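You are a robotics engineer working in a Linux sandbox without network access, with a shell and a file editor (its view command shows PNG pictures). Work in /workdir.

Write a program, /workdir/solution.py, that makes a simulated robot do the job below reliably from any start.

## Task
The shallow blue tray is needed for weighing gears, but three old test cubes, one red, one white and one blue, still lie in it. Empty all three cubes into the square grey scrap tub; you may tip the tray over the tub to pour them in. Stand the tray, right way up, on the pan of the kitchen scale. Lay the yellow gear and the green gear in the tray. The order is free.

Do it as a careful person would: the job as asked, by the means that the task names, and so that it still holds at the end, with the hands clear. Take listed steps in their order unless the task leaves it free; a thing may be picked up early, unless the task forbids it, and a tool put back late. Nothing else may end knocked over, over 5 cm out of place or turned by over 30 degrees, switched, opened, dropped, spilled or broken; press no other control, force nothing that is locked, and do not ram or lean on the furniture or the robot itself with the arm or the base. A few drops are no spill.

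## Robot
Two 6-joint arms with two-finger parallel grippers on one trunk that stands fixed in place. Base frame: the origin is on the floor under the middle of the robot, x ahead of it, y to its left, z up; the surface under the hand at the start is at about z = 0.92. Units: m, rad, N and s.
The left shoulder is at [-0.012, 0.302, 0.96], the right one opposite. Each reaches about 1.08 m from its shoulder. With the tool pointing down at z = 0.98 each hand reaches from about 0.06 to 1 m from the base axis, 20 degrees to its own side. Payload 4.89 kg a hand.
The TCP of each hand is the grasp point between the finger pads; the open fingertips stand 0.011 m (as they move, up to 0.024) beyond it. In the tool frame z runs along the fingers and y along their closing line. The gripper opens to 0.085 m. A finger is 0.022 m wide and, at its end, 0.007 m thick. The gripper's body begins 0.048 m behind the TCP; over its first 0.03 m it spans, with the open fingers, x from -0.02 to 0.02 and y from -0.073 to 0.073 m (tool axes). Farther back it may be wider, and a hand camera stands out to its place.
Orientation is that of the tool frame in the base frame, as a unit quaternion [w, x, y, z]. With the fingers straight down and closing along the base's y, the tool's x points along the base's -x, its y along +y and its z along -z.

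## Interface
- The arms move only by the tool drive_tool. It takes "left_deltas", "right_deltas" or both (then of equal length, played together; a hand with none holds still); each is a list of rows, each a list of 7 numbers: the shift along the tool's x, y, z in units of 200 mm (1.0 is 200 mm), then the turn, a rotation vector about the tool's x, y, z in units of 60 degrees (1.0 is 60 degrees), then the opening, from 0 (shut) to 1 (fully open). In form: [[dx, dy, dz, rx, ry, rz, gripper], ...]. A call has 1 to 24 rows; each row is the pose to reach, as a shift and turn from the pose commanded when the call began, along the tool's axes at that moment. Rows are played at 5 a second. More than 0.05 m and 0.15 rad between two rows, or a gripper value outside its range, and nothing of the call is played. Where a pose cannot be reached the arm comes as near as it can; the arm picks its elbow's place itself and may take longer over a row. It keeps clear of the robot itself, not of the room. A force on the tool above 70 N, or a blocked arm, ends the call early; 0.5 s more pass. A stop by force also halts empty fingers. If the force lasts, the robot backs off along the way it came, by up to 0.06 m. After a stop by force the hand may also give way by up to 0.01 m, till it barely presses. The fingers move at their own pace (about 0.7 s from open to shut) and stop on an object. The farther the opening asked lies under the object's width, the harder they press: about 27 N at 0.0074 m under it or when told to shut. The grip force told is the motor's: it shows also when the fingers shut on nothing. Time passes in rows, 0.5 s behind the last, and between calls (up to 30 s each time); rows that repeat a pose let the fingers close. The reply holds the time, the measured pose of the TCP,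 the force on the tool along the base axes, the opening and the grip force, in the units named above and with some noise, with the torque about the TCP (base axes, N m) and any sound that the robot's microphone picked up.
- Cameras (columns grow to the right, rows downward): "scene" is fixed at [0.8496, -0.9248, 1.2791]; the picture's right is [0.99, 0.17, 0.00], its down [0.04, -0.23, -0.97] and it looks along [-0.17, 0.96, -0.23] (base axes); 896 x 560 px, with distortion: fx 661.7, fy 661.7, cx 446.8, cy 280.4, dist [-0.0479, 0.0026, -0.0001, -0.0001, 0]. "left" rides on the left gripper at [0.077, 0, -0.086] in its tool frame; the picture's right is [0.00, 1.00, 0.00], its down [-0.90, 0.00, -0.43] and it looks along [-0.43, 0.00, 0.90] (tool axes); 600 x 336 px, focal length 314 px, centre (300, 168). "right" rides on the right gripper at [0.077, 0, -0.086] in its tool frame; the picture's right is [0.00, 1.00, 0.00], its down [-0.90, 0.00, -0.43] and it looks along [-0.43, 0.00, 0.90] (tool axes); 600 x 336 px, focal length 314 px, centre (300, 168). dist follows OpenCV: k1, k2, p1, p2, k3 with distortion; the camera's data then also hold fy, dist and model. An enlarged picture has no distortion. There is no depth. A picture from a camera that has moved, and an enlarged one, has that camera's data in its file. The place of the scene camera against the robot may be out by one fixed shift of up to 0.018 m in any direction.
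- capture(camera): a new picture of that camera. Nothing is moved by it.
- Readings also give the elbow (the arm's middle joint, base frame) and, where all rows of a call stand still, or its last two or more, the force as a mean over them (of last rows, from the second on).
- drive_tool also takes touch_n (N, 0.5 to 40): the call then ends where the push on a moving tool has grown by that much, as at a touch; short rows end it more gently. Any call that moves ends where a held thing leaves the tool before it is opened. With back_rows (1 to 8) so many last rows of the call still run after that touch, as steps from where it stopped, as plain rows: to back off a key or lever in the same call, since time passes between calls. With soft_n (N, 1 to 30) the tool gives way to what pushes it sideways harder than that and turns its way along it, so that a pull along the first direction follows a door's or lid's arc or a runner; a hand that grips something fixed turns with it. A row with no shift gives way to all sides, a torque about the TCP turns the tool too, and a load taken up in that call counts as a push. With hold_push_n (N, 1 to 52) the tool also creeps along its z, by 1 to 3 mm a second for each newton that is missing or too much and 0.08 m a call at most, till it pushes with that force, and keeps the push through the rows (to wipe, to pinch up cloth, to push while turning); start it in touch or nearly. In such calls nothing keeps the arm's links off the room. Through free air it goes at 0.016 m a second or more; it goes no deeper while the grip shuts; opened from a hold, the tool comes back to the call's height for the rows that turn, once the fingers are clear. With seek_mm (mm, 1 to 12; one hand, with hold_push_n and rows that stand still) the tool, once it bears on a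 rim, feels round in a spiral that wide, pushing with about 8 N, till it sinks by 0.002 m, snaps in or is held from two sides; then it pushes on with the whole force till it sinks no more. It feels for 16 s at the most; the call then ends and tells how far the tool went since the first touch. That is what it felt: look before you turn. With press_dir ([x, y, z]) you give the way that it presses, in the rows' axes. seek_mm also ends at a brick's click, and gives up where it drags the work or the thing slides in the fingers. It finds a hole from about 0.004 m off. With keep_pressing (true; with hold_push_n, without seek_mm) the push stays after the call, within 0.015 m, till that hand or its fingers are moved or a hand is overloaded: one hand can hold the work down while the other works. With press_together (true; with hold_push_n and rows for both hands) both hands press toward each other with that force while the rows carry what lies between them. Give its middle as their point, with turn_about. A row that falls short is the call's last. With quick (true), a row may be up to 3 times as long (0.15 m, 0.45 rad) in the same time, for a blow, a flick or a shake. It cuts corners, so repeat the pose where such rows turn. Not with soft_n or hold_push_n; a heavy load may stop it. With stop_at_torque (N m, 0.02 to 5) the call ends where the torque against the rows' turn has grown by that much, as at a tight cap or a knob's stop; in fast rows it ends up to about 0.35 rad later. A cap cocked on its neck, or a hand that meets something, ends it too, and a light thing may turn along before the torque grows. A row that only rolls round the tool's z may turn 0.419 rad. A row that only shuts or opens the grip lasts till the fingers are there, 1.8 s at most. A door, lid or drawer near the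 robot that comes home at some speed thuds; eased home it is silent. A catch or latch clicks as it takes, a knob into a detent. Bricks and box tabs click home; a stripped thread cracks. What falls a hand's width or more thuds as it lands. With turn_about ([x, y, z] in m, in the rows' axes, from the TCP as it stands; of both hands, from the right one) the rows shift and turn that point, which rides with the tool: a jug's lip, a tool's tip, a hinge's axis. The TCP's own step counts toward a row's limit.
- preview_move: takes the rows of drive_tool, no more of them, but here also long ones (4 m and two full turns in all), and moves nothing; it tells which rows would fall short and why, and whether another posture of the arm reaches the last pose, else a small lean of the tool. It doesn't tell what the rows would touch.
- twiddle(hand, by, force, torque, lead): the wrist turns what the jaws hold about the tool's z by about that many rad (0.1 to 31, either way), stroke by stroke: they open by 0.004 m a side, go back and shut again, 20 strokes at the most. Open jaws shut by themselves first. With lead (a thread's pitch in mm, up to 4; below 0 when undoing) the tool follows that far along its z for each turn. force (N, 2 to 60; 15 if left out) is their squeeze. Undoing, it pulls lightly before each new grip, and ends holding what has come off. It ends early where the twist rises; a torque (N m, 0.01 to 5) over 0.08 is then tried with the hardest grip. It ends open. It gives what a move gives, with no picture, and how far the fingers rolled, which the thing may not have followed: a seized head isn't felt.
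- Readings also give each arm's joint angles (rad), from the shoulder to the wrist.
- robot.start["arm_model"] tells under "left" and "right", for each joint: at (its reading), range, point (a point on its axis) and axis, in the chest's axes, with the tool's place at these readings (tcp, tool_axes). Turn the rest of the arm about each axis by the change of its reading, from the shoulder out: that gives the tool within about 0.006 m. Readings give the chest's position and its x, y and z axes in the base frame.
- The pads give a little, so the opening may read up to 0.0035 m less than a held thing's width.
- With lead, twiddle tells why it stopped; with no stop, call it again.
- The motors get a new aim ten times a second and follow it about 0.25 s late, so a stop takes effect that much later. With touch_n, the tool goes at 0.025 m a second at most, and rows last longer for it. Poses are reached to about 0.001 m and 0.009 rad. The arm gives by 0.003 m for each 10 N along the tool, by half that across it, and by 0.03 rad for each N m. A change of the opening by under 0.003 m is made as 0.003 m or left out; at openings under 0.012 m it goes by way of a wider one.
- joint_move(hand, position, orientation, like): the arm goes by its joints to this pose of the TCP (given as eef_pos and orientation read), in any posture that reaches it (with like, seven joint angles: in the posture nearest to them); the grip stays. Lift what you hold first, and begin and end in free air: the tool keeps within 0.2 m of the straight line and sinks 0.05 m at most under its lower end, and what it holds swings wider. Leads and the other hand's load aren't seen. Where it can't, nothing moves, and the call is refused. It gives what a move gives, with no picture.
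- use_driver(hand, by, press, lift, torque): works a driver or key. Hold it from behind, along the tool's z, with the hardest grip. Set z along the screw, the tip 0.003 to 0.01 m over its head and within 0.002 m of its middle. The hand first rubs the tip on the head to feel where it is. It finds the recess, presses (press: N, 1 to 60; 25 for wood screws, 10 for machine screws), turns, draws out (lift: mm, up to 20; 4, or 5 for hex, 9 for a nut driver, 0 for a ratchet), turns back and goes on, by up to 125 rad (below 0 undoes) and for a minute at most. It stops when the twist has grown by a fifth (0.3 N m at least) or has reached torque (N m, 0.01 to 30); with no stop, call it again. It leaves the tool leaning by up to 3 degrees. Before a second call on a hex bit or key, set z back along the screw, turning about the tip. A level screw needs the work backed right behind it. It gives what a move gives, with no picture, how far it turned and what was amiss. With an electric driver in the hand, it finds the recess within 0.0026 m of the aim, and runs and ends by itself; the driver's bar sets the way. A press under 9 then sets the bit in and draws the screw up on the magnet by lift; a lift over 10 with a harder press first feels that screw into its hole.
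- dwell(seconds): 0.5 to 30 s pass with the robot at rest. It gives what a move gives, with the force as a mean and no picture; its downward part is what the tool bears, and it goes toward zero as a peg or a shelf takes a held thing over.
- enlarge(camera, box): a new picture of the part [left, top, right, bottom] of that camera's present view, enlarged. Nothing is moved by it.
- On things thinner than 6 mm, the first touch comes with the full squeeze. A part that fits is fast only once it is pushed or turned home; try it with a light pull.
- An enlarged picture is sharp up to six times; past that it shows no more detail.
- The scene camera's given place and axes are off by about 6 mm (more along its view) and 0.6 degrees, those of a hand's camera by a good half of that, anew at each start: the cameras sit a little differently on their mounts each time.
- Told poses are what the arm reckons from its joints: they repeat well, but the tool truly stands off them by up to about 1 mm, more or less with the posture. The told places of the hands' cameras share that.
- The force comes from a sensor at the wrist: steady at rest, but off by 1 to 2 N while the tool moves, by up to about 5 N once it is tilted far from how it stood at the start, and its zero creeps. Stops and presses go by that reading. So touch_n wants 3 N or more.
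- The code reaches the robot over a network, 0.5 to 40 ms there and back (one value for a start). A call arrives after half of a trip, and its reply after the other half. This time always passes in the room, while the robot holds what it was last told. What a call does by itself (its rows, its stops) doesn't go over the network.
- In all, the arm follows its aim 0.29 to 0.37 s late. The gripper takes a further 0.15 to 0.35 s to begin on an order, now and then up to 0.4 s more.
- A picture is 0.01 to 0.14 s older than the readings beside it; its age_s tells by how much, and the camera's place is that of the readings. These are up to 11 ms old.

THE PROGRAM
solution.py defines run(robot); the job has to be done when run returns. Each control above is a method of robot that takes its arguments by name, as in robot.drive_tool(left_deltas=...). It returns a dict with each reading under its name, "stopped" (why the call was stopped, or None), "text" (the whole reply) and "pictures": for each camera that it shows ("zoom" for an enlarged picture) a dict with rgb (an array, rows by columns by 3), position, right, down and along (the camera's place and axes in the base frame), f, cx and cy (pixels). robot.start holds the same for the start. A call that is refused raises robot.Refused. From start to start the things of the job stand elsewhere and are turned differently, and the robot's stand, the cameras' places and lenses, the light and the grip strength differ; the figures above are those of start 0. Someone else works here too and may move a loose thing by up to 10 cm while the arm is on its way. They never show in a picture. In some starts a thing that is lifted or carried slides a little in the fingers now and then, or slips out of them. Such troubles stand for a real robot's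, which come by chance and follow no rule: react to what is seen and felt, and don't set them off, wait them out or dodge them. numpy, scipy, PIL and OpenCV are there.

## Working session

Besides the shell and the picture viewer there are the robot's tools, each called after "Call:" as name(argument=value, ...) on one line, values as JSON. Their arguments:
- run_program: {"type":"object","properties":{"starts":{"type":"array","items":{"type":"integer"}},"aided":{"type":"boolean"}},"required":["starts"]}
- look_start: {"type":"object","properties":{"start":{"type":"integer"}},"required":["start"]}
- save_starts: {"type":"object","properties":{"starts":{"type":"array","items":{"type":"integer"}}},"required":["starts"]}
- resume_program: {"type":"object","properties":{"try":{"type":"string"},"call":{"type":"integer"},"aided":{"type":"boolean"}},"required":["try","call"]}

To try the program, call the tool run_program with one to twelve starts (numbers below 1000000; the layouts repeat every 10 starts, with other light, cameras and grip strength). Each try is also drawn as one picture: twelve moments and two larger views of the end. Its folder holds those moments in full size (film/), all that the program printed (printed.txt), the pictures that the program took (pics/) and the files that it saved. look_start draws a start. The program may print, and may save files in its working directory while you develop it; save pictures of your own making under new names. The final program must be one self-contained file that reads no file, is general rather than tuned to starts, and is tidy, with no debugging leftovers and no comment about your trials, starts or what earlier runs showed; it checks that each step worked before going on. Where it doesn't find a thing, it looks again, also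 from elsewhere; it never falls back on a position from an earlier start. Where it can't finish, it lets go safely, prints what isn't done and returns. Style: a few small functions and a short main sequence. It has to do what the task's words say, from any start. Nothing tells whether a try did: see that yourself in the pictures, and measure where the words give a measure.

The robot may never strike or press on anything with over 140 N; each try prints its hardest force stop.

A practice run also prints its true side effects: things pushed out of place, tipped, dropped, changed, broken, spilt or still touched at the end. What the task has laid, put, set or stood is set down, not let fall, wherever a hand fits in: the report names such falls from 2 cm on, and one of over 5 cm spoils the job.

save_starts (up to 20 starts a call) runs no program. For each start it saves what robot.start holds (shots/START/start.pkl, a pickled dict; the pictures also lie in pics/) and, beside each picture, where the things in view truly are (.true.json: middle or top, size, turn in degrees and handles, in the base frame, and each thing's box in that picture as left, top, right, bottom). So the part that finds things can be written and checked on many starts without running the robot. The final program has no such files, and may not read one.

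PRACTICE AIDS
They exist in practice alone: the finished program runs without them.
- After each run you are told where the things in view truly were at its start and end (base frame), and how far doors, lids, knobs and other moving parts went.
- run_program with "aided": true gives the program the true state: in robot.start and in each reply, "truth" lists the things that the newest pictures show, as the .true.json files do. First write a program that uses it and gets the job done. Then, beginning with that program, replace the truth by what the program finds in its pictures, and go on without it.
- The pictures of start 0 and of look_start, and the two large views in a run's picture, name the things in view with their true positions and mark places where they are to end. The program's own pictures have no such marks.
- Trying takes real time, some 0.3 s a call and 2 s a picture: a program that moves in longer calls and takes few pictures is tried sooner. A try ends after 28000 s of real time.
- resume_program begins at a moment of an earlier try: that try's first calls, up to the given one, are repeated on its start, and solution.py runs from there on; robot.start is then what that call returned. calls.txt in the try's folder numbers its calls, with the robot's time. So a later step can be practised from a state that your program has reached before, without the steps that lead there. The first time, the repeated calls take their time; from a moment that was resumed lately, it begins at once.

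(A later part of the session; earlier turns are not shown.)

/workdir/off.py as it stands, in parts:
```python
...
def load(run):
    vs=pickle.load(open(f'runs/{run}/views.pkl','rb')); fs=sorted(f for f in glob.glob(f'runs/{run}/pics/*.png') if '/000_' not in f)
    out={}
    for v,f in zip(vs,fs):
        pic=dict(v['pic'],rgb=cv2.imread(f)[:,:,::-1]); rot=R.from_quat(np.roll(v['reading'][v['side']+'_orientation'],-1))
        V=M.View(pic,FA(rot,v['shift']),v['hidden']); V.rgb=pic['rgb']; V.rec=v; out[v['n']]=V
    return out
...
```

```bash
cd /workdir && sed -n 330,760p main.py
```

```text
class Bench:
    """The arms, the things of the job and a height map of everything else."""

    def __init__(self, robot):
        self.arms = [Arm(robot, side) for side in SURVEY]
        self.scale = Thing("scale", ("steel", "azure"), (0.22, 0.17, 0.018), 0.02, 2, floor=0.018)
        self.tray = Thing("tray", ("azure",), (0.17, 0.12, 0.03), 0.012, 2, pinch=0.003, floor=0.004)
        self.tub = Thing("tub", ("grey",), (0.09, 0.09, 0.06), 0.012, 4, floor=0.016)
        self.gears = [Thing(f"{colour} gear", (colour,), (width, width, 0.008), width / 2, 0, width + 0.001)
                      for colour, width in (("yellow", 0.05), ("green", 0.042))]
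        self.cubes = [Thing(f"{colour} cube", (colour,), (0.02, 0.02, 0.02), 0, 4, 0.02)
                      for colour in ("red", "white", "blue")]
        self.things = [self.scale, self.tray, self.tub, *self.gears, *self.cubes]
        self.binned, self.missing, self.clutter = {}, list(self.things), np.zeros(GRID_SHAPE)
        self.calibrated = False

    def make_way(self, arm=None):
        for other in self.arms:
            if other is not arm and np.linalg.norm(other.pose - PARK[other.side]) > 0.05:
                other.travel(PARK[other.side])

    def survey(self, swing):
        """Look over the bench with both hands, turned by `swing`; return pairs of views."""
        pairs = []
        for arm in self.arms:
            self.make_way(arm)
            arm.opening = OPEN
            for pose in np.add(SURVEY[arm.side], (0, 0, 0, swing, 0)):
                arm.travel(shifted(pose, (0, -0.02, 0)))
                view = arm.look()
                arm.move(shifted(arm.pose, (0, 0.04, 0)))
                pairs.append((view, arm.look()))
        return pairs

    def level(self, thing):
        """Height of what the thing stands on. On clutter it errs low, for the fingers to feel."""
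        for under in (self.tray, self.scale):
            if under.size > thing.size and under.distance(*thing.xy) < 0:
                return under.foot + under.floor
        ground = np.median(self.clutter[thing.distance(*GRID) < 0])
        return TABLE + (ground - 0.005 if ground > 0.02 and thing.pinch else 0)

    def spot(self, thing, views, centre, reach, sight=0.85):
        """Update the thing's place, from the steepest of the views that show it well."""
        hits = np.array([(*view.detect(thing, centre, reach, sight), *view.eye[:2]) for view in views])
        if thing in self.cubes:
            hits[self.tub.distance(*hits[:, 1:3].T) < 0, 0] = 0
        best = hits[hits[:, 0].argmax()]
        if best[0] < (0.6 if thing in (self.scale, self.tray) or reach < 0.05 else 0.74):
            return False
        hits = hits[(hits[:, 0] > best[0] - 0.15) & (np.hypot(*(hits - best).T[1:3]) < 0.03)]
        best = hits[np.hypot(*(hits[:, 1:3] - hits[:, 4:]).T).argmin()]
        thing.xy, thing.yaw = best[1:3], best[3]
        return True

    def locate(self, thing, views, centre, reach):
        """Spot the thing and, if it stands at another level than before, spot it again there."""
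        if not self.spot(thing, views, centre, reach):
            return False
        before, thing.foot = thing.foot, self.level(thing)
        return thing.foot == before or self.spot(thing, views, thing.xy, 0.03)

    def find_things(self, views):
        self.missing = [thing for thing in self.things if thing not in self.binned]
        for thing in list(self.missing):
            if thing not in self.cubes:
                found = self.locate(thing, views, (0.72, 0), 0.5)
            else:
                found = self.locate(thing, views, self.tray.xy, 0.08)
                if not found and thing.xy is not None:
                    found = self.locate(thing, views, thing.xy, 0.2)
                    if not found and self.tub.distance(*thing.xy) < 0.05:
                        self.binned[thing], found = thing.xy - self.tub.xy, True
            if found:
                self.missing.remove(thing)
            elif thing.floor:
                raise Trouble(f"the {thing.name} is not in sight")

    def map_clutter(self, pairs):
        """Each pair of views votes on which cells of space lie on a surface and which are free."""
        reliefs = [(view, view.relief(beside)) for view, beside in pairs]
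        self.clutter = np.zeros(GRID_SHAPE)
        for z in LAYERS[1:]:
            votes = sum(view.plan(np.where(np.abs(height - z) < 0.005, 1.0, -1.0 * (height < z)),
                                  GRID_ORIGIN, TABLE + z, GRID_STEP, GRID_SHAPE) for view, height in reliefs)
            self.clutter[votes > 0.5] = z
        self.clutter = ndimage.median_filter(self.clutter, 3)
        for thing, distance in self.footprints():
            ground = np.median(self.clutter[np.abs(distance - 0.012) < 0.004])
            self.clutter[distance < 0.006 + thing.size[2] / 5] = ground * (ground > 0.02)

    def footprints(self):
        return [(thing, thing.distance(*GRID)) for thing in self.things
                if thing not in self.missing and thing not in self.binned]

    def heights(self, without):
        """Heights to keep clear of. Thin parts show too low, so all clutter counts as 28 mm or more."""
        heights = np.where(self.clutter > 0, np.maximum(self.clutter, 0.028), 0)
        for thing, distance in self.footprints():
            if thing is not without:
                hollow = (distance < -0.004) & (thing.floor > 0)
                top = thing.foot - TABLE + np.where(hollow, thing.floor, thing.size[2])
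                heights = np.maximum(heights, top * (distance < 0.001) * ~(hollow & (thing is self.tray)))
        return heights

    def room(self, poses, gap, without):
        """How much room the hand has in the poses: 0 at best."""
        free = ndimage.distance_transform_edt(LAYERS > self.heights(without)[..., None]) - 0.5
        balls = hand_balls(gap)
        cells = (placed(balls, poses) - np.r_[GRID_ORIGIN, TABLE + LAYERS[0]]) / GRID_STEP
        space = ndimage.map_coordinates(free, np.moveaxis(cells, 2, 0), order=1, mode="nearest")
        space += np.maximum(cells[..., 2] - len(LAYERS), 0)
        space = np.where(balls[:, 3] > 0.01, np.minimum(space, cells[..., 2]), space)
        return -np.sqrt(np.exp(-(space * GRID_STEP - balls[:, 3]) / 0.005).sum(1))

    def route(self, arm, goal):
        """A way to a pose over the goal that keeps the load low and off tall things."""
        balls = np.r_[hand_balls(arm.load.pinch), np.pad(arm.load_points, ((0, 0), (0, 1)))]
        ground = TABLE + np.maximum(ndimage.maximum_filter(self.heights(arm.load), 13), 0.014)
        progress, routes = np.linspace(0, np.pi, 24), []
        for bow, wave in np.mgrid[-0.16:0.16:9j, -0.06:0.06:5j].reshape(2, -1).T:
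            path = np.linspace(arm.pose, goal, len(progress)) * (1, 1, 0, 1, 1)
            path[:, 1] += bow * np.sin(progress) + wave * np.sin(2 * progress)
            points = placed(balls, path)
            cells = np.moveaxis((points[..., :2] - GRID_ORIGIN) / GRID_STEP, 2, 0)
            under = ndimage.map_coordinates(ground, cells, order=0, mode="nearest")
            path[:, 2] = np.max(under - points[..., 2] + balls[:, 3], axis=1) + 0.018
            path[:, 2] = ndimage.maximum_filter1d(path[:, 2], 3)
            risk = 0.3 + ((path[1:, 2] + points[0, -2, 2] - TABLE) / 0.05) ** 2
            strain = np.maximum(arm.posture(path)[0], 0).sum()
            routes.append((risk @ np.hypot(*np.diff(path[:, :2].T)) + 20 * strain, path))
        return min(routes, key=lambda route: route[0])[1]

    def middle(self, target):
        """Where a target takes things. The scale's pan lies behind a display that faces the robot."""
        lengthwise = unit(target.yaw) * np.sign(unit(target.yaw) @ target.xy)
        return target.xy + (0.018 * lengthwise if target is self.scale else 0)

    def is_done(self, thing):
        if thing in self.cubes or thing in self.missing:
            return thing in self.binned
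        if thing in self.gears:
            return self.tray.distance(*thing.xy) < 0.002 - thing.corner
        return np.hypot(*(thing.xy - self.middle(self.scale))) < 0.015

    def jobs_left(self):
        jobs = [(cube, self.tub) for cube in self.cubes] + [(gear, self.tray) for gear in self.gears]
        return [job for job in jobs + [(self.tray, self.scale)] if not self.is_done(job[0])]


def turns(thing, extra=0.0):
    """The yaws at which the fingers close square to the thing's sides, plus `extra`."""
    step = 2 * np.pi / thing.symmetry if thing.symmetry else np.radians(10)
    yaws = (thing.yaw + extra) % step + step * np.arange(-40, 40)
    return yaws[np.abs(yaws) < 4.2]


def plan_grasp(bench, thing, target, opening):
    """The arm and pose that pinch the thing with most room and can reach the target, too."""
    if thing is bench.tray:
        shifts, tip_height = [(0, -0.0585), (0, 0.0585)], 0.008
    elif thing in bench.cubes:
        shifts, tip_height = [(0, 0), (-0.005, 0), (0.005, 0)], 0.005
    else:
        shifts, tip_height = [(0, 0)], 0.0018
    yaws, tilts = turns(thing), np.arange(-0.75, 0.31, 0.05)
    spots = [(yaw, np.array(shift)) for yaw in yaws for shift in shifts]
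    poses = np.array([(*(thing.xy + turned(shift + (0.0125 * np.sin(tilt), 0), yaw)),
                       thing.foot + tip_height + 0.011 * abs(np.sin(tilt)), yaw, tilt)
                      for yaw, shift in spots for tilt in tilts])
    poses = shifted(poses, (0, 0, -tip_length(thing.pinch)))
    off_centre = np.repeat([abs(shift[0]) for _, shift in spots], len(tilts))
    merit = bench.room(poses, opening, thing) - 2 * np.abs(poses[:, 4]) - 100 * off_centre
    values = []
    for arm in bench.arms:
        landing = arm.ease(poses + np.r_[bench.middle(target) - thing.xy, target.floor + 0.04, 0, 0])
        if thing is not bench.tray:
            landing = np.tile(landing.reshape(len(spots), -1).max(0), len(spots))
        values.append(merit + arm.ease(poses) + landing - 0.5 * np.hypot(*(arm.pose[:2] - thing.xy))
                      - 2 * (thing is bench.tray) * poses[:, 0])
    side, best = np.unravel_index(np.argmax(values), np.shape(values))
    if values[side][best] == -np.inf:
        raise Trouble(f"the {thing.name} is out of reach")
    return bench.arms[side], poses[best]


def plan_release(bench, arm, target, opening):
    """The pose that sets the load down at a free spot of the target with most room."""
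    thing, taken = arm.load, arm.taken_at
    if target is bench.tub:
        yaws, level = turns(target), 0.026
        spots = target.xy + turned(np.mgrid[-1:1:5j, -1:1:5j].reshape(2, -1).T * 0.02, target.yaw)
        apart = [np.hypot(*(spots - target.xy - spot).T) - 0.022 for spot in bench.binned.values()]
    elif target is bench.tray:
        yaws, level = turns(thing), target.floor
        spots = target.xy + turned(np.mgrid[-0.045:0.045:19j, -0.02:0.02:5j].reshape(2, -1).T, target.yaw)
        others = [gear for gear in bench.gears if gear is not thing and bench.is_done(gear)]
        apart = ([gear.distance(*spots.T) - thing.corner - 0.012 for gear in others]
                 or [np.abs((spots - target.xy) @ unit(target.yaw)) - 0.03])
    else:
        yaws, level = turns(target, np.pi / 2 + taken[3] - thing.yaw), target.floor
        spots, apart = [bench.middle(target)], []
    poses = np.array([(*(spot + turned(taken[:2] - thing.xy, yaw - taken[3])),
                       taken[2] - thing.foot + target.foot + level, yaw, taken[4])
                      for yaw in yaws for spot in spots])
    crowding = np.tile(np.min([np.zeros(len(spots))] + apart, axis=0), len(yaws))
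    values = (bench.room(poses, opening, thing) + arm.ease(poses) + 150 * crowding
              - 0.1 * np.abs(poses[:, 3] - arm.pose[3]))
    if values.max() == -np.inf:
        raise Trouble(f"the {target.name} is out of reach")
    return poses[values.argmax()]


def follow(bench, arm, thing, pose):
    """Look at the thing and return the pose corrected to it, or None if it has been moved."""
    xy, yaw = thing.xy, thing.yaw
    if not bench.spot(thing, [arm.look()], xy, 0.012, sight=0.3):
        arm.move(shifted(arm.pose, (0, 0, -0.04), up=0.1))
        if not bench.spot(thing, [arm.look()], xy, 0.12, sight=0.7):
            raise Trouble(f"the {thing.name} is not where it was")
    turn = wrap(thing.yaw - yaw, 2 * np.pi / thing.symmetry) if thing.symmetry else 0
    if np.hypot(*(thing.xy - xy)) > 0.01 or abs(turn) > 0.2:
        return None
    return np.r_[thing.xy + turned(pose[:2] - xy, turn), pose[2], pose[3] + turn, pose[4]]


def approach(bench, thing, target):
    """Bring an open hand close over the thing, looking twice on the way down."""
    opening = thing.pinch + (0.026 if thing is bench.tray else 0.018)
    for _ in range(5):
        arm, pose = plan_grasp(bench, thing, target, opening)
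        bench.make_way(arm)
        arm.opening = opening
        arm.travel(shifted(pose, (0, 0, -0.06), up=0.02))
        pose = follow(bench, arm, thing, pose)
        if pose is not None:
            arm.move(shifted(pose, (0, 0, -0.015), up=0.025))
            pose = follow(bench, arm, thing, pose)
        if pose is not None:
            return arm, pose
    raise Trouble(f"the {thing.name} shows at a new place each time")


def pick(bench, thing, target):
    arm, pose = approach(bench, thing, target)
    arm.move(shifted(pose, up=0.028))
    if arm.move(pose, step=0.003, touch_n=6):
        arm.move(shifted(arm.pose, up=0.002))
        thing.foot += arm.pose[2] - pose[2]
    arm.grip(0)
    if not 0.6 * thing.pinch < arm.read("finger_gap") < thing.pinch + 0.005:
        raise Trouble(f"the fingers missed the {thing.name}")
    arm.load, arm.taken_at = thing, arm.pose
    arm.load_points = arm.rotation.inv().apply(thing.points() - arm.pose[:3])
    return arm


def lower(arm, pose, press):
    """Go down to the pose and on by `press`, or until the load touches; tell if it got there."""
    arm.move(np.r_[pose[:2], arm.pose[2], pose[3:]])
    if not arm.move(shifted(pose, up=0.012), step=0.004, touch_n=4):
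        arm.move(shifted(pose, up=-press), step=0.0015, touch_n=4)
    return arm.pose[2] < pose[2] + 0.026


def release_opening(thing):
    return max(thing.pinch + 0.01, 0.022)


def let_go(arm):
    """Open a little and rise."""
    opening = release_opening(arm.load) if arm.load else min(arm.read("finger_gap") + 0.012, OPEN)
    arm.load = None
    arm.grip(opening)
    arm.move(shifted(arm.pose, up=0.04), shifted(arm.pose, (0, 0, -0.04), up=0.08), step=0.02)


def place(bench, arm, target):
    thing = arm.load
    pose = plan_release(bench, arm, target, release_opening(thing))
    arm.move(*bench.route(arm, pose), step=0.02)
    if arm.look().match(target, target.xy, 0.006, 0.002, [target.yaw], sight=0.3)[0] < 0.5:
        raise Trouble(f"the {target.name} is not where it was")
    if not lower(arm, pose, press=0 if target is bench.tub else 0.006):
        raise Trouble(f"the {thing.name} met something on its way down")
    thing.xy = pose[:2] + turned(thing.xy - arm.taken_at[:2], pose[3] - arm.taken_at[3])
    thing.foot = TABLE if target is bench.tub else target.foot + target.floor
    let_go(arm)


def confirm(bench, arm, thing, target):
    """Look whether the thing has arrived."""
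    arm.grip(OPEN)
    views, released_at = [arm.look()], thing.xy
    if not bench.spot(target, views, target.xy, 0.012, sight=0.4):
        raise Trouble(f"the {target.name} is not where it was")
    if thing in bench.cubes:
        if target.distance(*released_at) < 0 and not bench.spot(thing, views, target.xy, 0.07):
            bench.binned[thing] = released_at - target.xy
    elif not bench.spot(thing, views, released_at, 0.04, sight=0.4):
        raise Trouble(f"the {thing.name} is not where it was set down")
    if not bench.is_done(thing):
        raise Trouble(f"the {thing.name} has not arrived at the {target.name}")


def recover(bench):
    """Set back what a hand still holds and raise both hands."""
    for arm in bench.arms:
        if arm.load:
            arm.move(*bench.route(arm, arm.taken_at), step=0.02)
            lower(arm, arm.taken_at, press=0.003)
        if arm.pose[2] < CRUISE:
            let_go(arm)


def take_stock(bench, round_number):
    """Survey the bench, from other sides in each round, and calibrate the cameras once."""
    pairs = bench.survey(swing=0.4 * ((round_number + 1) % 3 - 1))
    views = [view for view, _ in pairs]
    bench.find_things(views)
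    if not bench.calibrated:
        for arm, thing in ((bench.arms[1], bench.tub), (bench.arms[0], bench.tray)):
            bench.make_way(arm)
            views += arm.calibrate(thing)
        bench.calibrated = True
        bench.find_things(views)
    bench.map_clutter(pairs)


def fill(bench, target):
    """Bring everything that is still due to the target."""
    for thing in [thing for thing, due in bench.jobs_left() if due is target]:
        if thing in bench.missing:
            raise Trouble(f"the {thing.name} is not in sight")
        arm = pick(bench, thing, target)
        place(bench, arm, target)
        confirm(bench, arm, thing, target)


def run(robot):
    bench = Bench(robot)
    for round_number in range(ROUNDS):
        try:
            recover(bench)
            take_stock(bench, round_number)
            if not bench.jobs_left():
                break
            fill(bench, target=bench.jobs_left()[0][1])
        except Trouble as trouble:
            print(f"Looking again: {trouble}")
    with suppress(Trouble):
        recover(bench)
        bench.make_way()
    for thing, target in bench.jobs_left():
        print(f"Not done: the {thing.name} is not at the {target.name}.")
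```

```bash
cd /workdir && cat dbg.py; for f in rep.py lg.py pics.py mk.py off.py t5.py t6.py tv.py; do echo "#### $f"; cat $f; done
```

```text
# ---- debug wrapper ----
import json as _json, pickle as _pickle, time as _time
_run = run
_log = open('log.txt', 'w')
def _p(*a): print(*a, file=_log, flush=True)
class _Robot:
    def __init__(s, r): s.r, s.start, s.Refused, s.n, s.prev = r, r.start, r.Refused, 0, {}
    def __getattr__(s, name):
        def call(**kw):
            s.n += 1; r = getattr(s.r, name)(**kw)
            if name == 'drive_tool':
                side = 'left' if 'left_deltas' in kw else 'right'; rows = kw[side + '_deltas']
                _p(f"#{s.n} t{r['t']} {side[0]} rows{len(rows)} g{rows[-1][6]:.2f}", 'touch' if 'touch_n' in kw else '', r[side+'_eef_pos'], 'q', [r[side+'_joint angles'][i] for i in (3,6)], 'gap', r[side+'_finger_gap'], 'F', r[side+'_wrist_force'], 'STOP:' + r['stopped'] if r['stopped'] else '',
                   *[f'{k}={v}' for k, v in r.items() if not k.startswith(('left', 'right', 'chest')) and k not in ('t', 'text', 'stopped', 'truth', 'pictures') or 'short' in k])
            else:
                th = r.get('truth') or []
                th = th['things'] if isinstance(th, dict) else th
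                s.truth = th
                _p(f"#{s.n} {name} {kw}", ' '.join(f"{t['name'].split()[-1]}{t['size'][0] if t['name']=='gear' else ''}({t['centre'][0]},{t['centre'][1]},{t['centre'][2]},{t['yaw']:.0f}{',TILT%s'%t['tilt'] if t.get('tilt') else ''})" for t in th if 'centre' in t and 'size' in t and t['name'] in ('gear','test cube','parts tray','scrap tub','kitchen scale')))
            return r
        return call
_views = []
def _wrap(cls, name, after):
    f = getattr(cls, name)
    def g(self, *a, **k):
        r = f(self, *a, **k); after(self, r, *a, **k); return r
    setattr(cls, name, g)
_hits = []
_wrap(View, 'detect', lambda s, r, thing, *a, **k: _hits.append(np.round(r, 4)))
def _spot(s, r, thing, views, *a, **k):
    if not _hits: return
    tr = [t for t in getattr(s.arms[0].robot, 'truth', []) if 'centre' in t and 'size' in t and abs(max(t['size'][:2]) - thing.size[0]) < 0.003 and thing.name.split()[-1] in t['name']]
    err = min([(thing.xy - t['centre'][:2]) * 1e3 for t in tr], key=lambda e: np.hypot(*e)).round(0) if tr and r else ''
    _p('   spot', thing.name, r, round(max(h[0] for h in _hits), 2), thing.xy.round(3) if r else max(_hits, key=lambda h: h[0])[1:3], 'err', err, 'views', len(views), 'foot', round(thing.foot, 3)); _hits.clear()
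_wrap(Bench, 'spot', _spot)
def _fn(name, after):
    f = globals()[name]
    def g(*a, **k):
        r = f(*a, **k); after(r, *a, **k); return r
    globals()[name] = g
def _rm(bench, pose, gap, thing): return round(float(bench.room(pose[None], gap, thing)[0]), 2)
_fn('plan_grasp', lambda r, bench, thing, target, op: _p('   grasp', thing.name, r[0].side, r[1].round(3), 'room', _rm(bench, r[1], op, thing), 'ease', r[0].ease(r[1][None]).round(2)))
_fn('plan_release', lambda r, bench, arm, target, op: _p('   release', r.round(3), 'room', _rm(bench, r, op, arm.load)))
_wrap(Bench, 'route', lambda s, r, arm, goal: _p('   route mm', ((r[::2, 2] - arm.taken_at[2] + arm.load.foot - TABLE) * 1e3).astype(int), 'bow', ((r[:, 1] - np.linspace(r[0, 1], r[-1, 1], len(r)))[[6, 12, 18]] * 100).astype(int)))
_wrap(View, 'match', lambda s, r, thing, c, reach, step, yaws, sight: step == 0.002 and reach == 0.006 and _p('   verify', thing.name, r[0].round(2)))
_wrap(Bench, 'map_clutter', lambda s, r, *a: np.save(f'heights_{s.arms[0].robot.n}.npy', (s.heights(None)*1000).astype(np.uint8)))
_wrap(Arm, 'calibrate', lambda s, r, *a: (_p('   calib', s.side, s.camera_shift.round(4), np.round([h[0] for h in _hits], 2)), _hits.clear()))
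_wrap(Trouble, '__init__', lambda s, r, *a: _p('   TROUBLE', *a))
def _view(s, r, pic, arm, hidden):
    _views.append(dict(n=arm.robot.n, pic={k: v for k, v in pic.items() if k != 'rgb'}, side=arm.side, reading={k: v for k, v in arm.reading.items() if k not in ('pictures', 'truth', 'text')}, shift=arm.camera_shift.copy(), hidden=hidden, truth=getattr(arm.robot, 'truth', None), load=arm.load and arm.load.name))
_wrap(View, '__init__', _view)
def run(robot):
    np.set_printoptions(suppress=True, linewidth=200)
    try: _run(_Robot(robot))
    finally: _pickle.dump(_views, open('views.pkl', 'wb'))
#### rep.py
# summary of aided runs: end state from the last truth seen, weakest scores, troubles, moves by others
import sys,glob,re,pickle,numpy as np
for d in sorted(glob.glob(f'runs/{sys.argv[1]}_*')):
    L=open(d+'/log.txt').read().split('\n'); lo={}
    for l in L:
        m=re.match(r'   spot (\w+)( \w+)? True ([\d.]+) .*views (\d+)',l)
        if m: k=m.group(1)[:3]+('*' if m.group(4)!='1' else ''); lo[k]=min(lo.get(k,1),float(m.group(3)))
        m=re.match(r'   verify (\w+) ([-\d.]+)',l)
        if m: k='v'+m.group(1)[:3]; lo[k]=min(lo.get(k,1),float(m.group(2)))
    err=max([np.abs(np.array(re.findall(r'-?\d+\.',m.group(1)),float)).max() for l in L if (m:=re.search(r'err \[(.*?)\] views 1 ',l))] or [0])
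    F=max(abs(float(m.group(1))) for l in L if (m:=re.search(r' F \[.*?, .*?, (.*?)\]',l)))
    out=f"{d[9:]} grasps {sum('   grasp' in l for l in L)} err {err:.0f} F {F:.0f} low "+' '.join(f'{k}{v:.2f}'.replace('0.','.') for k,v in lo.items() if v<0.8)
    vs=pickle.load(open(d+'/views.pkl','rb'))[-14:]; T={}
    for v in vs:
        for t in v['truth'] or []:
            if t['name']=='test cube': T.setdefault('cubes',set()).add(tuple(t['centre']))
            elif t['name']=='gear' and t['size'][0]>.04: T[t['size'][0]]=t
            elif 'centre' in t or t['name']=='kitchen scale pan': T[t['name']]=t
    if T:
        tub,tray=T['scrap tub']['centre'],T['parts tray']['centre']; pan=T.get('kitchen scale pan',{'top':[np.nan]*3})['top']
        out+=f" | cubes {[(int(np.hypot(c[0]-tub[0],c[1]-tub[1])*1e3),int(c[2]*1e3-920)) for c in T.get('cubes',[])]} tray {(np.subtract(tray,pan)*1e3).round().astype(int)} gears {[(int(T[k]['centre'][2]*1e3-920),T[k]['tilt']) for k in (.052,.044) if k in T]}"
    print(out)
    for l in L:
        if 'TROUBLE' in l: print('     ',l.strip()[:120])
#### lg.py
import sys,re
# compact log: only changes of truth, choose/spot lines, stops, grips
run=sys.argv[1]; lo=int(sys.argv[2]) if len(sys.argv)>2 else 0; hi=int(sys.argv[3]) if len(sys.argv)>3 else 9999; full=len(sys.argv)>4
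n=0; seen=set()
for l in open(f'runs/{run}/log.txt'):
    l=l.rstrip(); m=re.match(r'#(\d+)',l)
    if m: n=int(m.group(1))
    if ' capture ' in l:
        items=re.findall(r'\S+\([^)]*\)',l); new=[i for i in items if i not in seen]; seen|=set(items)
        l=f'#{n} pic '+' '.join(new)
        if not new and not full: continue
    elif m:
        if not full and not('STOP' in l or 'heard' in l or 'short' in l): continue
        l=re.sub(r' q \[[^]]*\]','',l)
    elif 'views' in l and 'views 1 ' not in l and not full and 'True' in l: continue
    l=re.sub(r"'",'',l); l=re.sub(r' +',' ',l).replace('0.','.')
    if lo<=n<=hi: print(l[:260])
#### pics.py
import sys,pickle,cv2,glob,numpy as np
run=sys.argv[1]; ns=[int(a) for a in sys.argv[2:]]
vs=pickle.load(open(f'runs/{run}/views.pkl','rb')); fs=sorted(f for f in glob.glob(f'runs/{run}/pics/*.png') if '/000_' not in f)
assert len(fs)==len(vs),(len(fs),len(vs))
ims=[]
for n in ns:
    i=[v['n'] for v in vs].index(n); v=vs[i]; im=cv2.imread(fs[i]); p=v['pic']
    from scipy.spatial.transform import Rotation as R
    eye=p['position']+R.from_quat(np.roll(v['reading'][v['side']+'_orientation'],-1)).apply(v['shift'])
    for c in v['hidden']:
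        d=c-eye; px=np.c_[p['cx']+p['f']*(d@p['right'])/(d@p['along']),p['cy']+p['f']*(d@p['down'])/(d@p['along'])]
        cv2.polylines(im,[cv2.convexHull(px.astype(np.int32))],True,(255,0,255),1)
    cv2.putText(im,str(n),(5,20),0,.7,(0,0,255),2); ims.append(im)
while len(ims)%3: ims.append(ims[0]*0)
cv2.imwrite('v/h.png',np.vstack([np.hstack(ims[i:i+3]) for i in range(0,len(ims),3)]))
#### mk.py
import sys
from off import *
# mk.py RUN n:colour ... -> picture and colour mask side by side
run=sys.argv[1]; ims=[]; V={}
for a in sys.argv[2:]:
    if ':' not in a: run=a; continue
    n,c=a.split(':')
    if run not in V: V[run]=load(run)
    v=V[run][int(n)]; im=np.ascontiguousarray(v.rgb[:,:,::-1]); m=v.mask(*c.split(','))
    ov=im//2; ov[m>0]=(255,255,255); ov[m==0]=(120,0,120); cv2.putText(im,a,(5,20),0,.7,(0,0,255),2)
    ims.append(np.hstack([im,ov]))
cv2.imwrite('v/h.png',np.vstack(ims))
#### off.py
import pickle,glob,cv2,numpy as np,importlib,main as M
from scipy.spatial.transform import Rotation as R
class FA:
    def __init__(s,rot,shift): s.rotation,s.camera_shift=rot,shift
def load(run):
    vs=pickle.load(open(f'runs/{run}/views.pkl','rb')); fs=sorted(f for f in glob.glob(f'runs/{run}/pics/*.png') if '/000_' not in f)
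    out={}
    for v,f in zip(vs,fs):
        pic=dict(v['pic'],rgb=cv2.imread(f)[:,:,::-1]); rot=R.from_quat(np.roll(v['reading'][v['side']+'_orientation'],-1))
        V=M.View(pic,FA(rot,v['shift']),v['hidden']); V.rgb=pic['rgb']; V.rec=v; out[v['n']]=V
    return out
def load3(s):
    out=[]
    for v in pickle.load(open(f'runs/003_start{s}/views.pkl','rb')):
        gap=v['gap']; hidden=[]; rot=v['rot'] if isinstance(v['rot'],R) else R.from_matrix(v['rot'])
        for side in (-1, 1):
            for part in (((0.002, -0.003, 0.009), (-0.036, -0.003, 0.016)), ((-0.034, -0.006, 0.02), (-0.07, -0.02, 0.045))):
                hidden.append([(x, side * (gap / 2 + y), M.tip_length(gap) + z) for z, *ys in part for y in ys for x in (-0.014, 0.014)])
        hidden=[v['pose'][:3]+rot.apply(c) for c in hidden]
        V=M.View(v['pic'],FA(rot,np.zeros(3)),hidden); V.rgb=v['pic']['rgb']; out.append(V)
    return out
#### t5.py
# offline: every survey of the given runs -> find_things errors against the truth
from off import *
import sys,time
from tv import truth
class Rb:
    start={'chest position':[0,0,.96],'arm_model':{s:{'point':[[0.06,y,0]]} for s,y in(('left',.42),('right',-.42))}}
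key={'scale':'scale','tray':'tray','tub':'tub','yellow gear':'yellow','green gear':'green','red cube':'red','white cube':'white','blue cube':'blue'}
for run in sys.argv[1:]:
    V=load(run); vs=list(V.values()); sh={v.rec['side']:v.rec['shift'] for v in vs}
    for v in vs: v.arm.camera_shift=sh[v.rec['side']]
    B=M.Bench(Rb()); T=truth(int(run.split('start')[1])%10); t0=time.time()
    B.find_things(vs[:14:2]); B.map_clutter(list(zip(vs[:14:2],vs[1:14:2])))
    print(run[4:],' '.join(f"{t.name[:3]}{((t.xy-T[key[t.name]][:2])*1e3).round().astype(int)}".replace('  ',' ') for t in B.things),[t.name for t in B.missing],round(time.time()-t0))
    pickle.dump(dict(things=[(t.xy,t.yaw,t.foot) for t in B.things],clutter=B.clutter),open(f'v/{run}.pkl','wb'))
#### t6.py
from off import *
import sys,time
class Rb:
    start={'chest position':[0,0,.96],'arm_model':{s:{'point':[[0.06,y,0]]} for s,y in(('left',.42),('right',-.42))}}
class A(M.Arm):
    pose=None
ims=[]
for run in sys.argv[1:]:
    B=M.Bench(Rb()); d=pickle.load(open(f'v/{run}.pkl','rb')); B.clutter=d['clutter']; B.missing=[]
    for t,(xy,yaw,foot) in zip(B.things,d['things']): t.xy,t.yaw,t.foot=xy,yaw,foot
    B.arms=[A(Rb(),s) for s in M.SURVEY]
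    for a in B.arms: a.pose=np.array(M.PARK[a.side],float)
    im=cv2.resize(cv2.applyColorMap((B.heights(None)/0.13*255).clip(0,255).astype(np.uint8),cv2.COLORMAP_TURBO),None,fx=2,fy=2,interpolation=0); line=run[4:]
    for th,tg in B.jobs_left():
        arm,p=M.plan_grasp(B,th,tg,th.pinch+(.026 if th is B.tray else .018))
        for a in B.arms: a.pose=np.array(M.PARK[a.side],float)
        arm.pose=p; arm.load,arm.taken_at=th,p; arm.load_points=M.axes(p).inv().apply(th.points()-p[:3])
        q=M.plan_release(B,arm,tg,M.release_opening(th)); r=B.route(arm,q); h=r[:,2]-p[2]+th.foot-.92
        line+=f' |{arm.side[0]} y{p[3]:.1f} t{p[4]:.2f} h{h.mean()*1e3:.0f}/{h.max()*1e3:.0f}'
        c=r[:,:2]+[M.turned(th.xy-p[:2],y-p[3]) for y in r[:,3]]
        cv2.polylines(im,[((c-M.GRID_ORIGIN)/M.GRID_STEP*2)[:,::-1].astype(np.int32)],False,(255,255,255),1)
        th.xy=c[-1]; arm.pose=q
        if tg is B.tub: B.binned[th]=th.xy-tg.xy
        else: th.foot=tg.foot+tg.floor
    print(line); ims.append(im[::-1,::-1][:,60:540])
cv2.imwrite('v/h.png',np.vstack([np.hstack(ims[i:i+4]) for i in range(0,8,4)]))
#### tv.py
from vis import *
import pickle,glob,time,json
def truth(s):
    th=json.load(open(f'shots/{s}/pics/000_scene.true.json'))['things']; o={}
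    tray=[x for x in th if x['name']=='parts tray' and 'centre' in x][0]; o['tray']=[*tray['centre'][:2],tray['yaw']]
    for x in th:
        n=x['name']
        if n=='test cube': o[{1:'red',0:'blue',-1:'white'}[round((x['centre'][1]-tray['centre'][1])/.045)]]=[*x['centre'][:2],x['yaw']]
        if n=='gear' and x['size'][0]>.04: o['yellow' if x['size'][0]>.05 else 'green']=[*x['centre'][:2],0]
        if n=='scrap tub': o['tub']=[*x['centre'][:2],x['yaw']]
        if n=='kitchen scale pan': o['scale']=[x['top'][0]-.018,x['top'][1]-.0005,2]
    return o
if __name__=='__main__':
  t0=time.time()
  for s in (0,1,2,3,4,5,6,7,8,9,11,16):
    vs=pickle.load(open(f'runs/003_start{s}/views.pkl','rb')); T=truth(s)
    V=[View(v['pic'],v['pose'][:3],v['rot'],v['gap']) for v in vs]
    line=f'{s:2d} '
    for th in THINGS:
        R=np.array([detect(v,th) for v in V]); err=R[:,1:3]-T[th.name][:2]; good=np.hypot(*err.T)<.015
        i=R[:,0].argmax(); dy=(np.degrees(R[i,3])-T[th.name][2]+45)%90-45 if th.period else 0
        line+=f'|{th.name[:3]} v{i} {R[i,0]:.2f} ({err[i,0]*1e3:.0f},{err[i,1]*1e3:.0f},{dy:.0f}) f{R[~good,0].max(initial=0):.2f}'.replace('0.','.')
    print(line)
  print(time.time()-t0)
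  ims=[v['pic']['rgb'][:,:,::-1].copy() for v in vs]
  for im,v in zip(ims,V):
    im[v.mask('wood')>0]//=3; im[v.clear==0,2]=160
  cv2.imwrite('v/h.png',np.vstack([np.hstack(ims[i:i+3]) for i in range(0,6,3)]))
```

```bash
cd /workdir && python3 lg.py 008_start20 60 130 | head -60; python3 mk.py 008_start20 90:white 90:grey
```

```text
 spot red cube True .94 [ .567 -.186] err [ 2. -1.] views 1 foot .924
 release [ .514 -. .976 -.418 .006] room -1.28
 route mm [48 48 48 48 48 48 78 78 78 78 78 78] bow [0 0 0]
#66 pic cube(.51,.001,1.008,-113)
 verify tub .85
#73 pic cube(.527,-.005,.934,-125,TILT90)
 spot tub True .89 [.505 .003] err [ 2. -1.] views 1 foot .92
 spot red cube False .77 [.5307 .0166] err views 1 foot .92
 grasp white cube right [ .565 -.272 .954 -.036 . ] room -.91 ease [-.]
 spot white cube True .96 [ .568 -.277] err [ 3. -2.] views 1 foot .924
 spot white cube True .98 [ .568 -.276] err [ 3. -1.] views 1 foot .924
 release [ .487 .011 .976 -.401 .004] room -1.6
 route mm [48 48 48 43 48 48 48 78 78 78 78 78] bow [0 0 0]
#83 pic cube(.484,.013,1.008,-113,TILT1)
 verify tub .86
#90 pic cube(.482,.016,.946,-116)
 spot tub True .91 [.503 .003] err [ . -1.] views 1 foot .92
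 spot white cube True .82 [ .563 -.015] err [ 36. -1.] views 1 foot .92
 TROUBLE the white cube has not arrived at the tub
 spot white cube False .45 [ .608 -.2027] err views 7 foot .92
 spot blue cube False .64 [ .5147 -.2313] err views 7 foot .924
 spot blue cube False .65 [ .5146 -.2313] err views 7 foot .924
 grasp white cube left [ .719 .109 .95 -1.371 . ] room -2.95 ease [-.06]
 spot white cube False .52 [.7073 .1227] err views 1 foot .92
 spot white cube False .56 [.6993 .1233] err views 1 foot .92
 TROUBLE the white cube is not where it was
```

View /workdir/v/h.png

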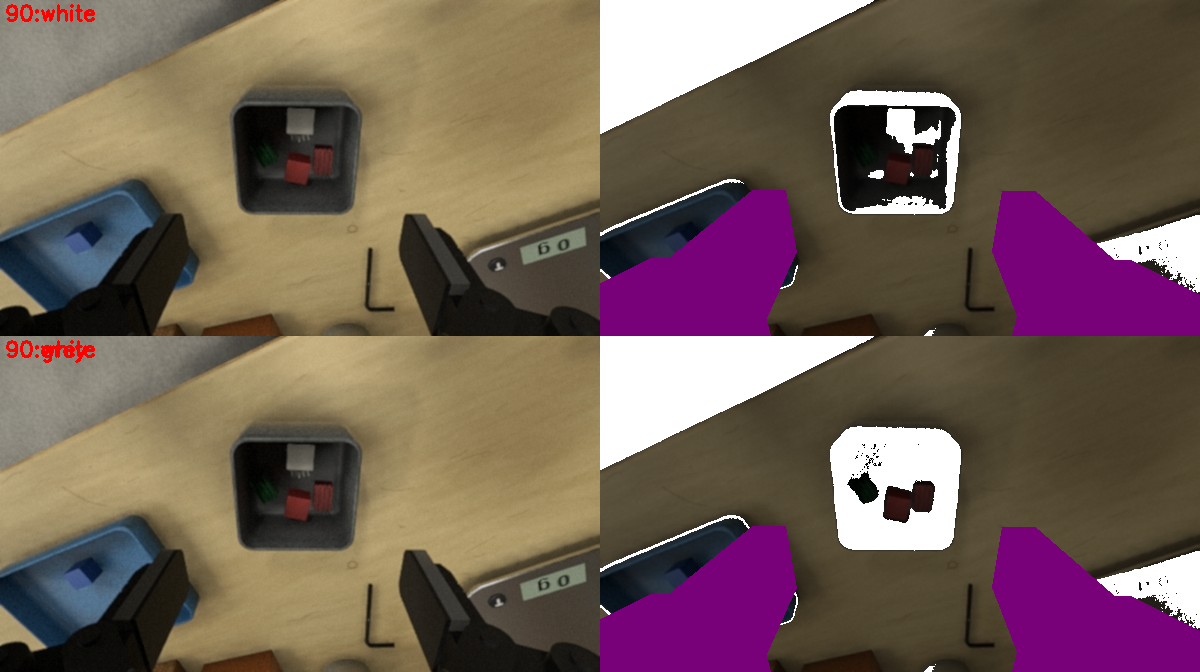

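```bash
cd /workdir && grep -n "spot .* views [79]" runs/008_start20/log.txt | grep -i "blue" | head -12; python3 lg.py 008_start26 215 420 | cut -c1-200 | head -70
```

```text
40:   spot blue cube True 0.97 [ 0.515 -0.234] err [ 0. -4.] views 7 foot 0.92
41:   spot blue cube True 0.97 [ 0.517 -0.237] err [ 2. -7.] views 7 foot 0.924
167:   spot blue cube False 0.64 [ 0.5147 -0.2313] err  views 7 foot 0.924
168:   spot blue cube False 0.65 [ 0.5146 -0.2313] err  views 7 foot 0.924
215:   spot blue cube True 0.95 [ 0.517 -0.231] err [ 2. -1.] views 7 foot 0.924
262:   spot blue cube True 0.96 [ 0.517 -0.231] err [ 2. -1.] views 7 foot 0.924
308:   spot blue cube False 0.67 [ 0.5153 -0.232 ] err  views 7 foot 0.924
309:   spot blue cube False 0.67 [ 0.5152 -0.2307] err  views 7 foot 0.924
356:   spot blue cube True 0.97 [ 0.515 -0.231] err [ 0. -1.] views 7 foot 0.924
403:   spot blue cube True 0.97 [ 0.517 -0.231] err [ 2. -1.] views 7 foot 0.924
450:   spot blue cube False 0.67 [ 0.516 -0.23 ] err  views 7 foot 0.924
451:   spot blue cube False 0.67 [ 0.5153 -0.2313] err  views 7 foot 0.924
#216 t39.1 l rows11 g.00 touch [.4809, -.1829, .9529] gap .0029 F [.2, -.1, 1.7] STOP:stopped in row 11 (left hand): the force on the tool changed by as much as was asked; the commanded pose now lies 
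#221 pic tray(.54,-.181,.935,-91) gear.052(.538,-.149,.932,5) gear.044(.541,-.21,.932,125)
 grasp tray left [ .482 -.183 .953 -1.582 . ] room -.4 ease [-.04]
 spot tray True .97 [ .539 -.183] err [-1. -2.] views 1 foot .92
 spot tray True .95 [ .539 -.183] err [-1. -2.] views 1 foot .92
 release [ .749 .25 .971 -1.536 .003] room -.79
 route mm [32 32 32 46 36 84 88 92 92 52 36 36] bow [8 7 2]
#258 pic tray(.807,.255,.967,-88,TILT1) gear.052(.803,.286,.964,8,TILT1) gear.044(.81,.225,.964,128,TILT1)
 verify scale .48
 TROUBLE the scale is not where it was
 route mm [36 36 48 52 91 87 87 36 45 45 32 32] bow [2 8 7]
#263 t47.7 l rows11 g.00 touch [.4812, -.1822, .9576] gap .0029 F [.5, -.6, .3] STOP:stopped in row 9 (left hand): the force on the tool changed by as much as was asked; the commanded pose now lies on
 grasp tray left [ .482 -.179 .953 -1.582 . ] room -.38 ease [-.04]
 spot tray True .98 [ .539 -.181] err [-1. -1.] views 1 foot .92
 spot tray True .95 [ .539 -.181] err [-1. -1.] views 1 foot .92
 release [ .748 .249 .971 -1.536 -.007] room -.79
 route mm [32 32 32 35 78 78 78 78 78 52 36 36] bow [14 11 1]
#305 pic tray(.806,.253,.966,-88) gear.052(.803,.284,.963,8) gear.044(.809,.223,.963,128)
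 verify scale .45
 TROUBLE the scale is not where it was
 route mm [36 36 48 52 78 78 78 78 78 35 32 32] bow [ 2 12 13]
#310 t552.2 l rows10 g.00 touch [.481, -.1789, .9584] gap .0029 F [.4, -.2, .4] STOP:stopped in row 8 (left hand): the force on the tool changed by as much as was asked; the commanded pose now lies on
#315 pic tray(.54,-.18,.935,-91) gear.052(.538,-.148,.932,5) gear.044(.541,-.209,.932,125)
 grasp tray left [ .482 -.183 .953 -1.582 . ] room -.4 ease [-.04]
 spot tray True .96 [ .539 -.183] err [-1. -3.] views 1 foot .92
 spot tray True .96 [ .539 -.183] err [-1. -3.] views 1 foot .92
 release [ .75 .249 .972 -1.541 -.007] room -.76
 route mm [32 32 32 35 67 68 68 60 46 36 36 36] bow [11 11 4]
#352 pic cube(.606,.25,.934,32,TILT90) tray(.809,.255,.967,-88,TILT1) gear.052(.806,.286,.963,7,TILT1) gear.044(.812,.226,.964,127,TILT1)
 verify scale .47
 TROUBLE the scale is not where it was
 route mm [36 36 36 46 56 64 68 68 35 32 32 32] bow [ 5 12 10]
#357 t631.7 l rows11 g.00 touch [.4802, -.1831, .9589] gap .0029 F [.4, -.5, 1.2] STOP:stopped in row 8 (left hand): the force on the tool changed by as much as was asked; the commanded pose now lies 
#362 pic cube(.568,.286,.938,-100,TILT39) tub(.584,.277,.95,-21) cube(.596,.25,.934,-79,TILT90) cube(.603,.274,.946,-122) tray(.539,-.18,.935,-91) gear.052(.537,-.148,.932,5) gear.044(.54,-.209,.932,1
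 grasp tray left [ .482 -.183 .953 -1.582 . ] room -.4 ease [-.04]
 spot tray True .96 [ .538 -.182] err [-1. -2.] views 1 foot .92
 spot tray True .95 [ .538 -.182] err [-1. -2.] views 1 foot .92
 release [ .749 .249 .97 -1.536 . ] room -.86
 route mm [32 32 32 32 36 83 91 91 91 46 36 36] bow [8 7 2]
#399 pic tray(.808,.253,.967,-88,TILT1) gear.052(.805,.284,.964,7,TILT1) gear.044(.81,.224,.964,127,TILT1)
 verify scale .55
#402 t702.0 l rows12 g.00 touch [.7488, .2495, .9745] gap .0029 F [-.4, .1, 1.8] STOP:stopped in row 9 (left hand): the force on the tool changed by as much as was asked; the commanded pose now lies o
#406 pic tray(.807,.254,.953,-88) gear.052(.804,.285,.95,7) gear.044(.81,.225,.95,128)
 spot scale True .76 [.79 .249] err [-. -1.] views 1 foot .92
 spot tray True .96 [.806 .254] err [-1. -.] views 1 foot .938
```

```bash
cd /workdir && grep -n "tub(" runs/008_start26/log.txt | sed -E 's/^([0-9]+):(#[0-9]+) capture.*(tub\([^)]*\)).*/\2 \3/' | uniq -f1; sed -n '/^#30[0-9] /p;/^#35[0-9] /p' runs/008_start26/log.txt | cut -c1-170 | head -24; python3 mk.py 008_start26 258:steel,azure 008_start20 93:blue 2>&1 | tail -1; python3 - <<'E'
import pickle
print([v['n'] for v in pickle.load(open('/workdir/runs/008_start20/views.pkl','rb'))][:50])
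E
```

```text
#3 tub(0.593,0.277,0.95,-17)
#362 tub(0.584,0.277,0.95,-21)
#300 t522.8 l rows1 g0.34  [0.4799, -0.1807, 0.9811] q [1.204, -0.808] gap 0.0292 F [0.6, -0.2, 0.6] 
#301 t525.5 l rows10 g0.34 touch [0.4817, -0.1793, 0.953] q [1.248, -0.81] gap 0.0292 F [0.0, -0.1, 0.3] 
#302 t527.4 l rows3 g0.00  [0.4811, -0.1794, 0.9531] q [1.241, -0.806] gap 0.0029 F [0.4, -0.1, 0.4] 
#303 t533.3 l rows24 g0.00  [0.5851, 0.1392, 1.0301] q [1.59, -1.302] gap 0.0029 F [0.1, -0.1, -0.7] 
#304 t537.6 l rows18 g0.00  [0.7475, 0.2505, 0.9893] q [1.283, -1.48] gap 0.0029 F [0.5, -0.4, -0.9] 
#305 capture {'camera': 'left'} cube(0.576,0.284,0.938,-96,TILT40) tub(0.593,0.277,0.95,-17) cube(0.606,0.25,0.934,23,TILT90) cube(0.612,0.275,0.946,-118) tray(0.806,0.25
#306 t543.2 l rows24 g0.00  [0.5553, 0.088, 1.0022] q [1.635, -1.201] gap 0.0029 F [0.0, 0.1, -0.5] 
#307 t547.2 l rows17 g0.00  [0.4815, -0.1792, 0.9842] q [1.189, -0.799] gap 0.0029 F [0.7, 0.0, -0.6] 
#308 t548.1 l rows1 g0.00  [0.4816, -0.1802, 0.9851] q [1.183, -0.808] gap 0.0029 F [-0.3, -0.1, -1.0] 
#309 t550.0 l rows6 g0.00 touch [0.4808, -0.1795, 0.9648] q [1.22, -0.808] gap 0.0029 F [0.4, -0.1, -0.8] 
#350 t614.3 l rows24 g0.00  [0.5856, 0.1182, 1.0206] q [1.576, -1.271] gap 0.0029 F [0.4, -0.8, -0.9] 
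#351 t617.9 l rows15 g0.00  [0.7503, 0.2493, 0.9904] q [1.276, -1.487] gap 0.0029 F [0.2, -0.7, -1.4] 
#352 capture {'camera': 'left'} cube(0.576,0.284,0.938,-96,TILT40) tub(0.593,0.277,0.95,-17) cube(0.606,0.25,0.934,32,TILT90) cube(0.612,0.275,0.946,-118) tray(0.809,0.25
#353 t623.5 l rows24 g0.00  [0.5451, 0.0309, 0.9876] q [1.578, -1.108] gap 0.0029 F [0.7, 0.1, -1.2] 
#354 t627.0 l rows14 g0.00  [0.4792, -0.1823, 0.9845] q [1.192, -0.813] gap 0.0029 F [0.8, 0.7, -1.1] 
#355 t627.9 l rows1 g0.00  [0.4803, -0.1834, 0.985] q [1.18, -0.808] gap 0.0029 F [0.6, 0.3, -1.0] 
#356 t629.6 l rows5 g0.00 touch [0.4802, -0.1826, 0.9655] q [1.21, -0.805] gap 0.0029 F [0.2, -0.9, -0.8] 
#357 t631.7 l rows11 g0.00 touch [0.4802, -0.1831, 0.9589] q [1.215, -0.799] gap 0.0029 F [0.4, -0.5, 1.2] STOP:stopped in row 8 (left hand): the force on the tool change
#358 t633.4 l rows3 g0.26  [0.4802, -0.183, 0.959] q [1.223, -0.801] gap 0.022 F [0.5, -0.5, 0.2] 
#359 t635.5 l rows7 g0.26  [0.4802, -0.1832, 1.0788] q [0.979, -0.801] gap 0.022 F [0.3, -0.1, -0.4] 
KeyError: 93
[3, 5, 7, 9, 11, 13, 15, 17, 20, 22, 24, 26, 28, 30, 32, 35, 37, 40, 43, 46, 48, 51, 53, 56, 58, 60, 66, 73, 75, 77, 83, 90, 94, 96, 98, 100, 102, 104, 106, 108, 111, 113, 115, 117, 119, 121, 123, 125, 128, 130]
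```

```bash
cd /workdir && grep -n "spot tub" runs/008_start26/log.txt | cut -c1-120; python3 mk.py 008_start26 258:steel,azure 352:steel,azure 008_start20 94:blue 96:blue
```

```text
33:   spot tub True 0.79 [0.587 0.279] err [-6.  2.] views 7 foot 0.92
67:   spot tub True 0.95 [0.592 0.277] err [-1. -0.] views 11 foot 0.92
97:   spot tub True 0.83 [0.592 0.277] err [-1. -0.] views 1 foot 0.92
122:   spot tub True 0.9 [0.592 0.277] err [-1. -0.] views 1 foot 0.92
147:   spot tub True 0.91 [0.592 0.277] err [-1. -0.] views 1 foot 0.92
183:   spot tub True 0.96 [0.592 0.277] err [-1.  0.] views 7 foot 0.92
270:   spot tub True 0.88 [ 0.728 -0.264] err [ 135. -541.] views 7 foot 0.92
330:   spot tub True 0.79 [0.592 0.277] err [-1.  0.] views 7 foot 0.92
390:   spot tub True 0.96 [0.592 0.277] err [-1.  0.] views 7 foot 0.92
450:   spot tub True 0.9 [ 0.724 -0.26 ] err [ 131. -537.] views 7 foot 0.92
510:   spot tub True 0.74 [0.583 0.278] err [-1.  1.] views 7 foot 0.92
572:   spot tub True 0.92 [0.583 0.278] err [-1.  1.] views 7 foot 0.92
```

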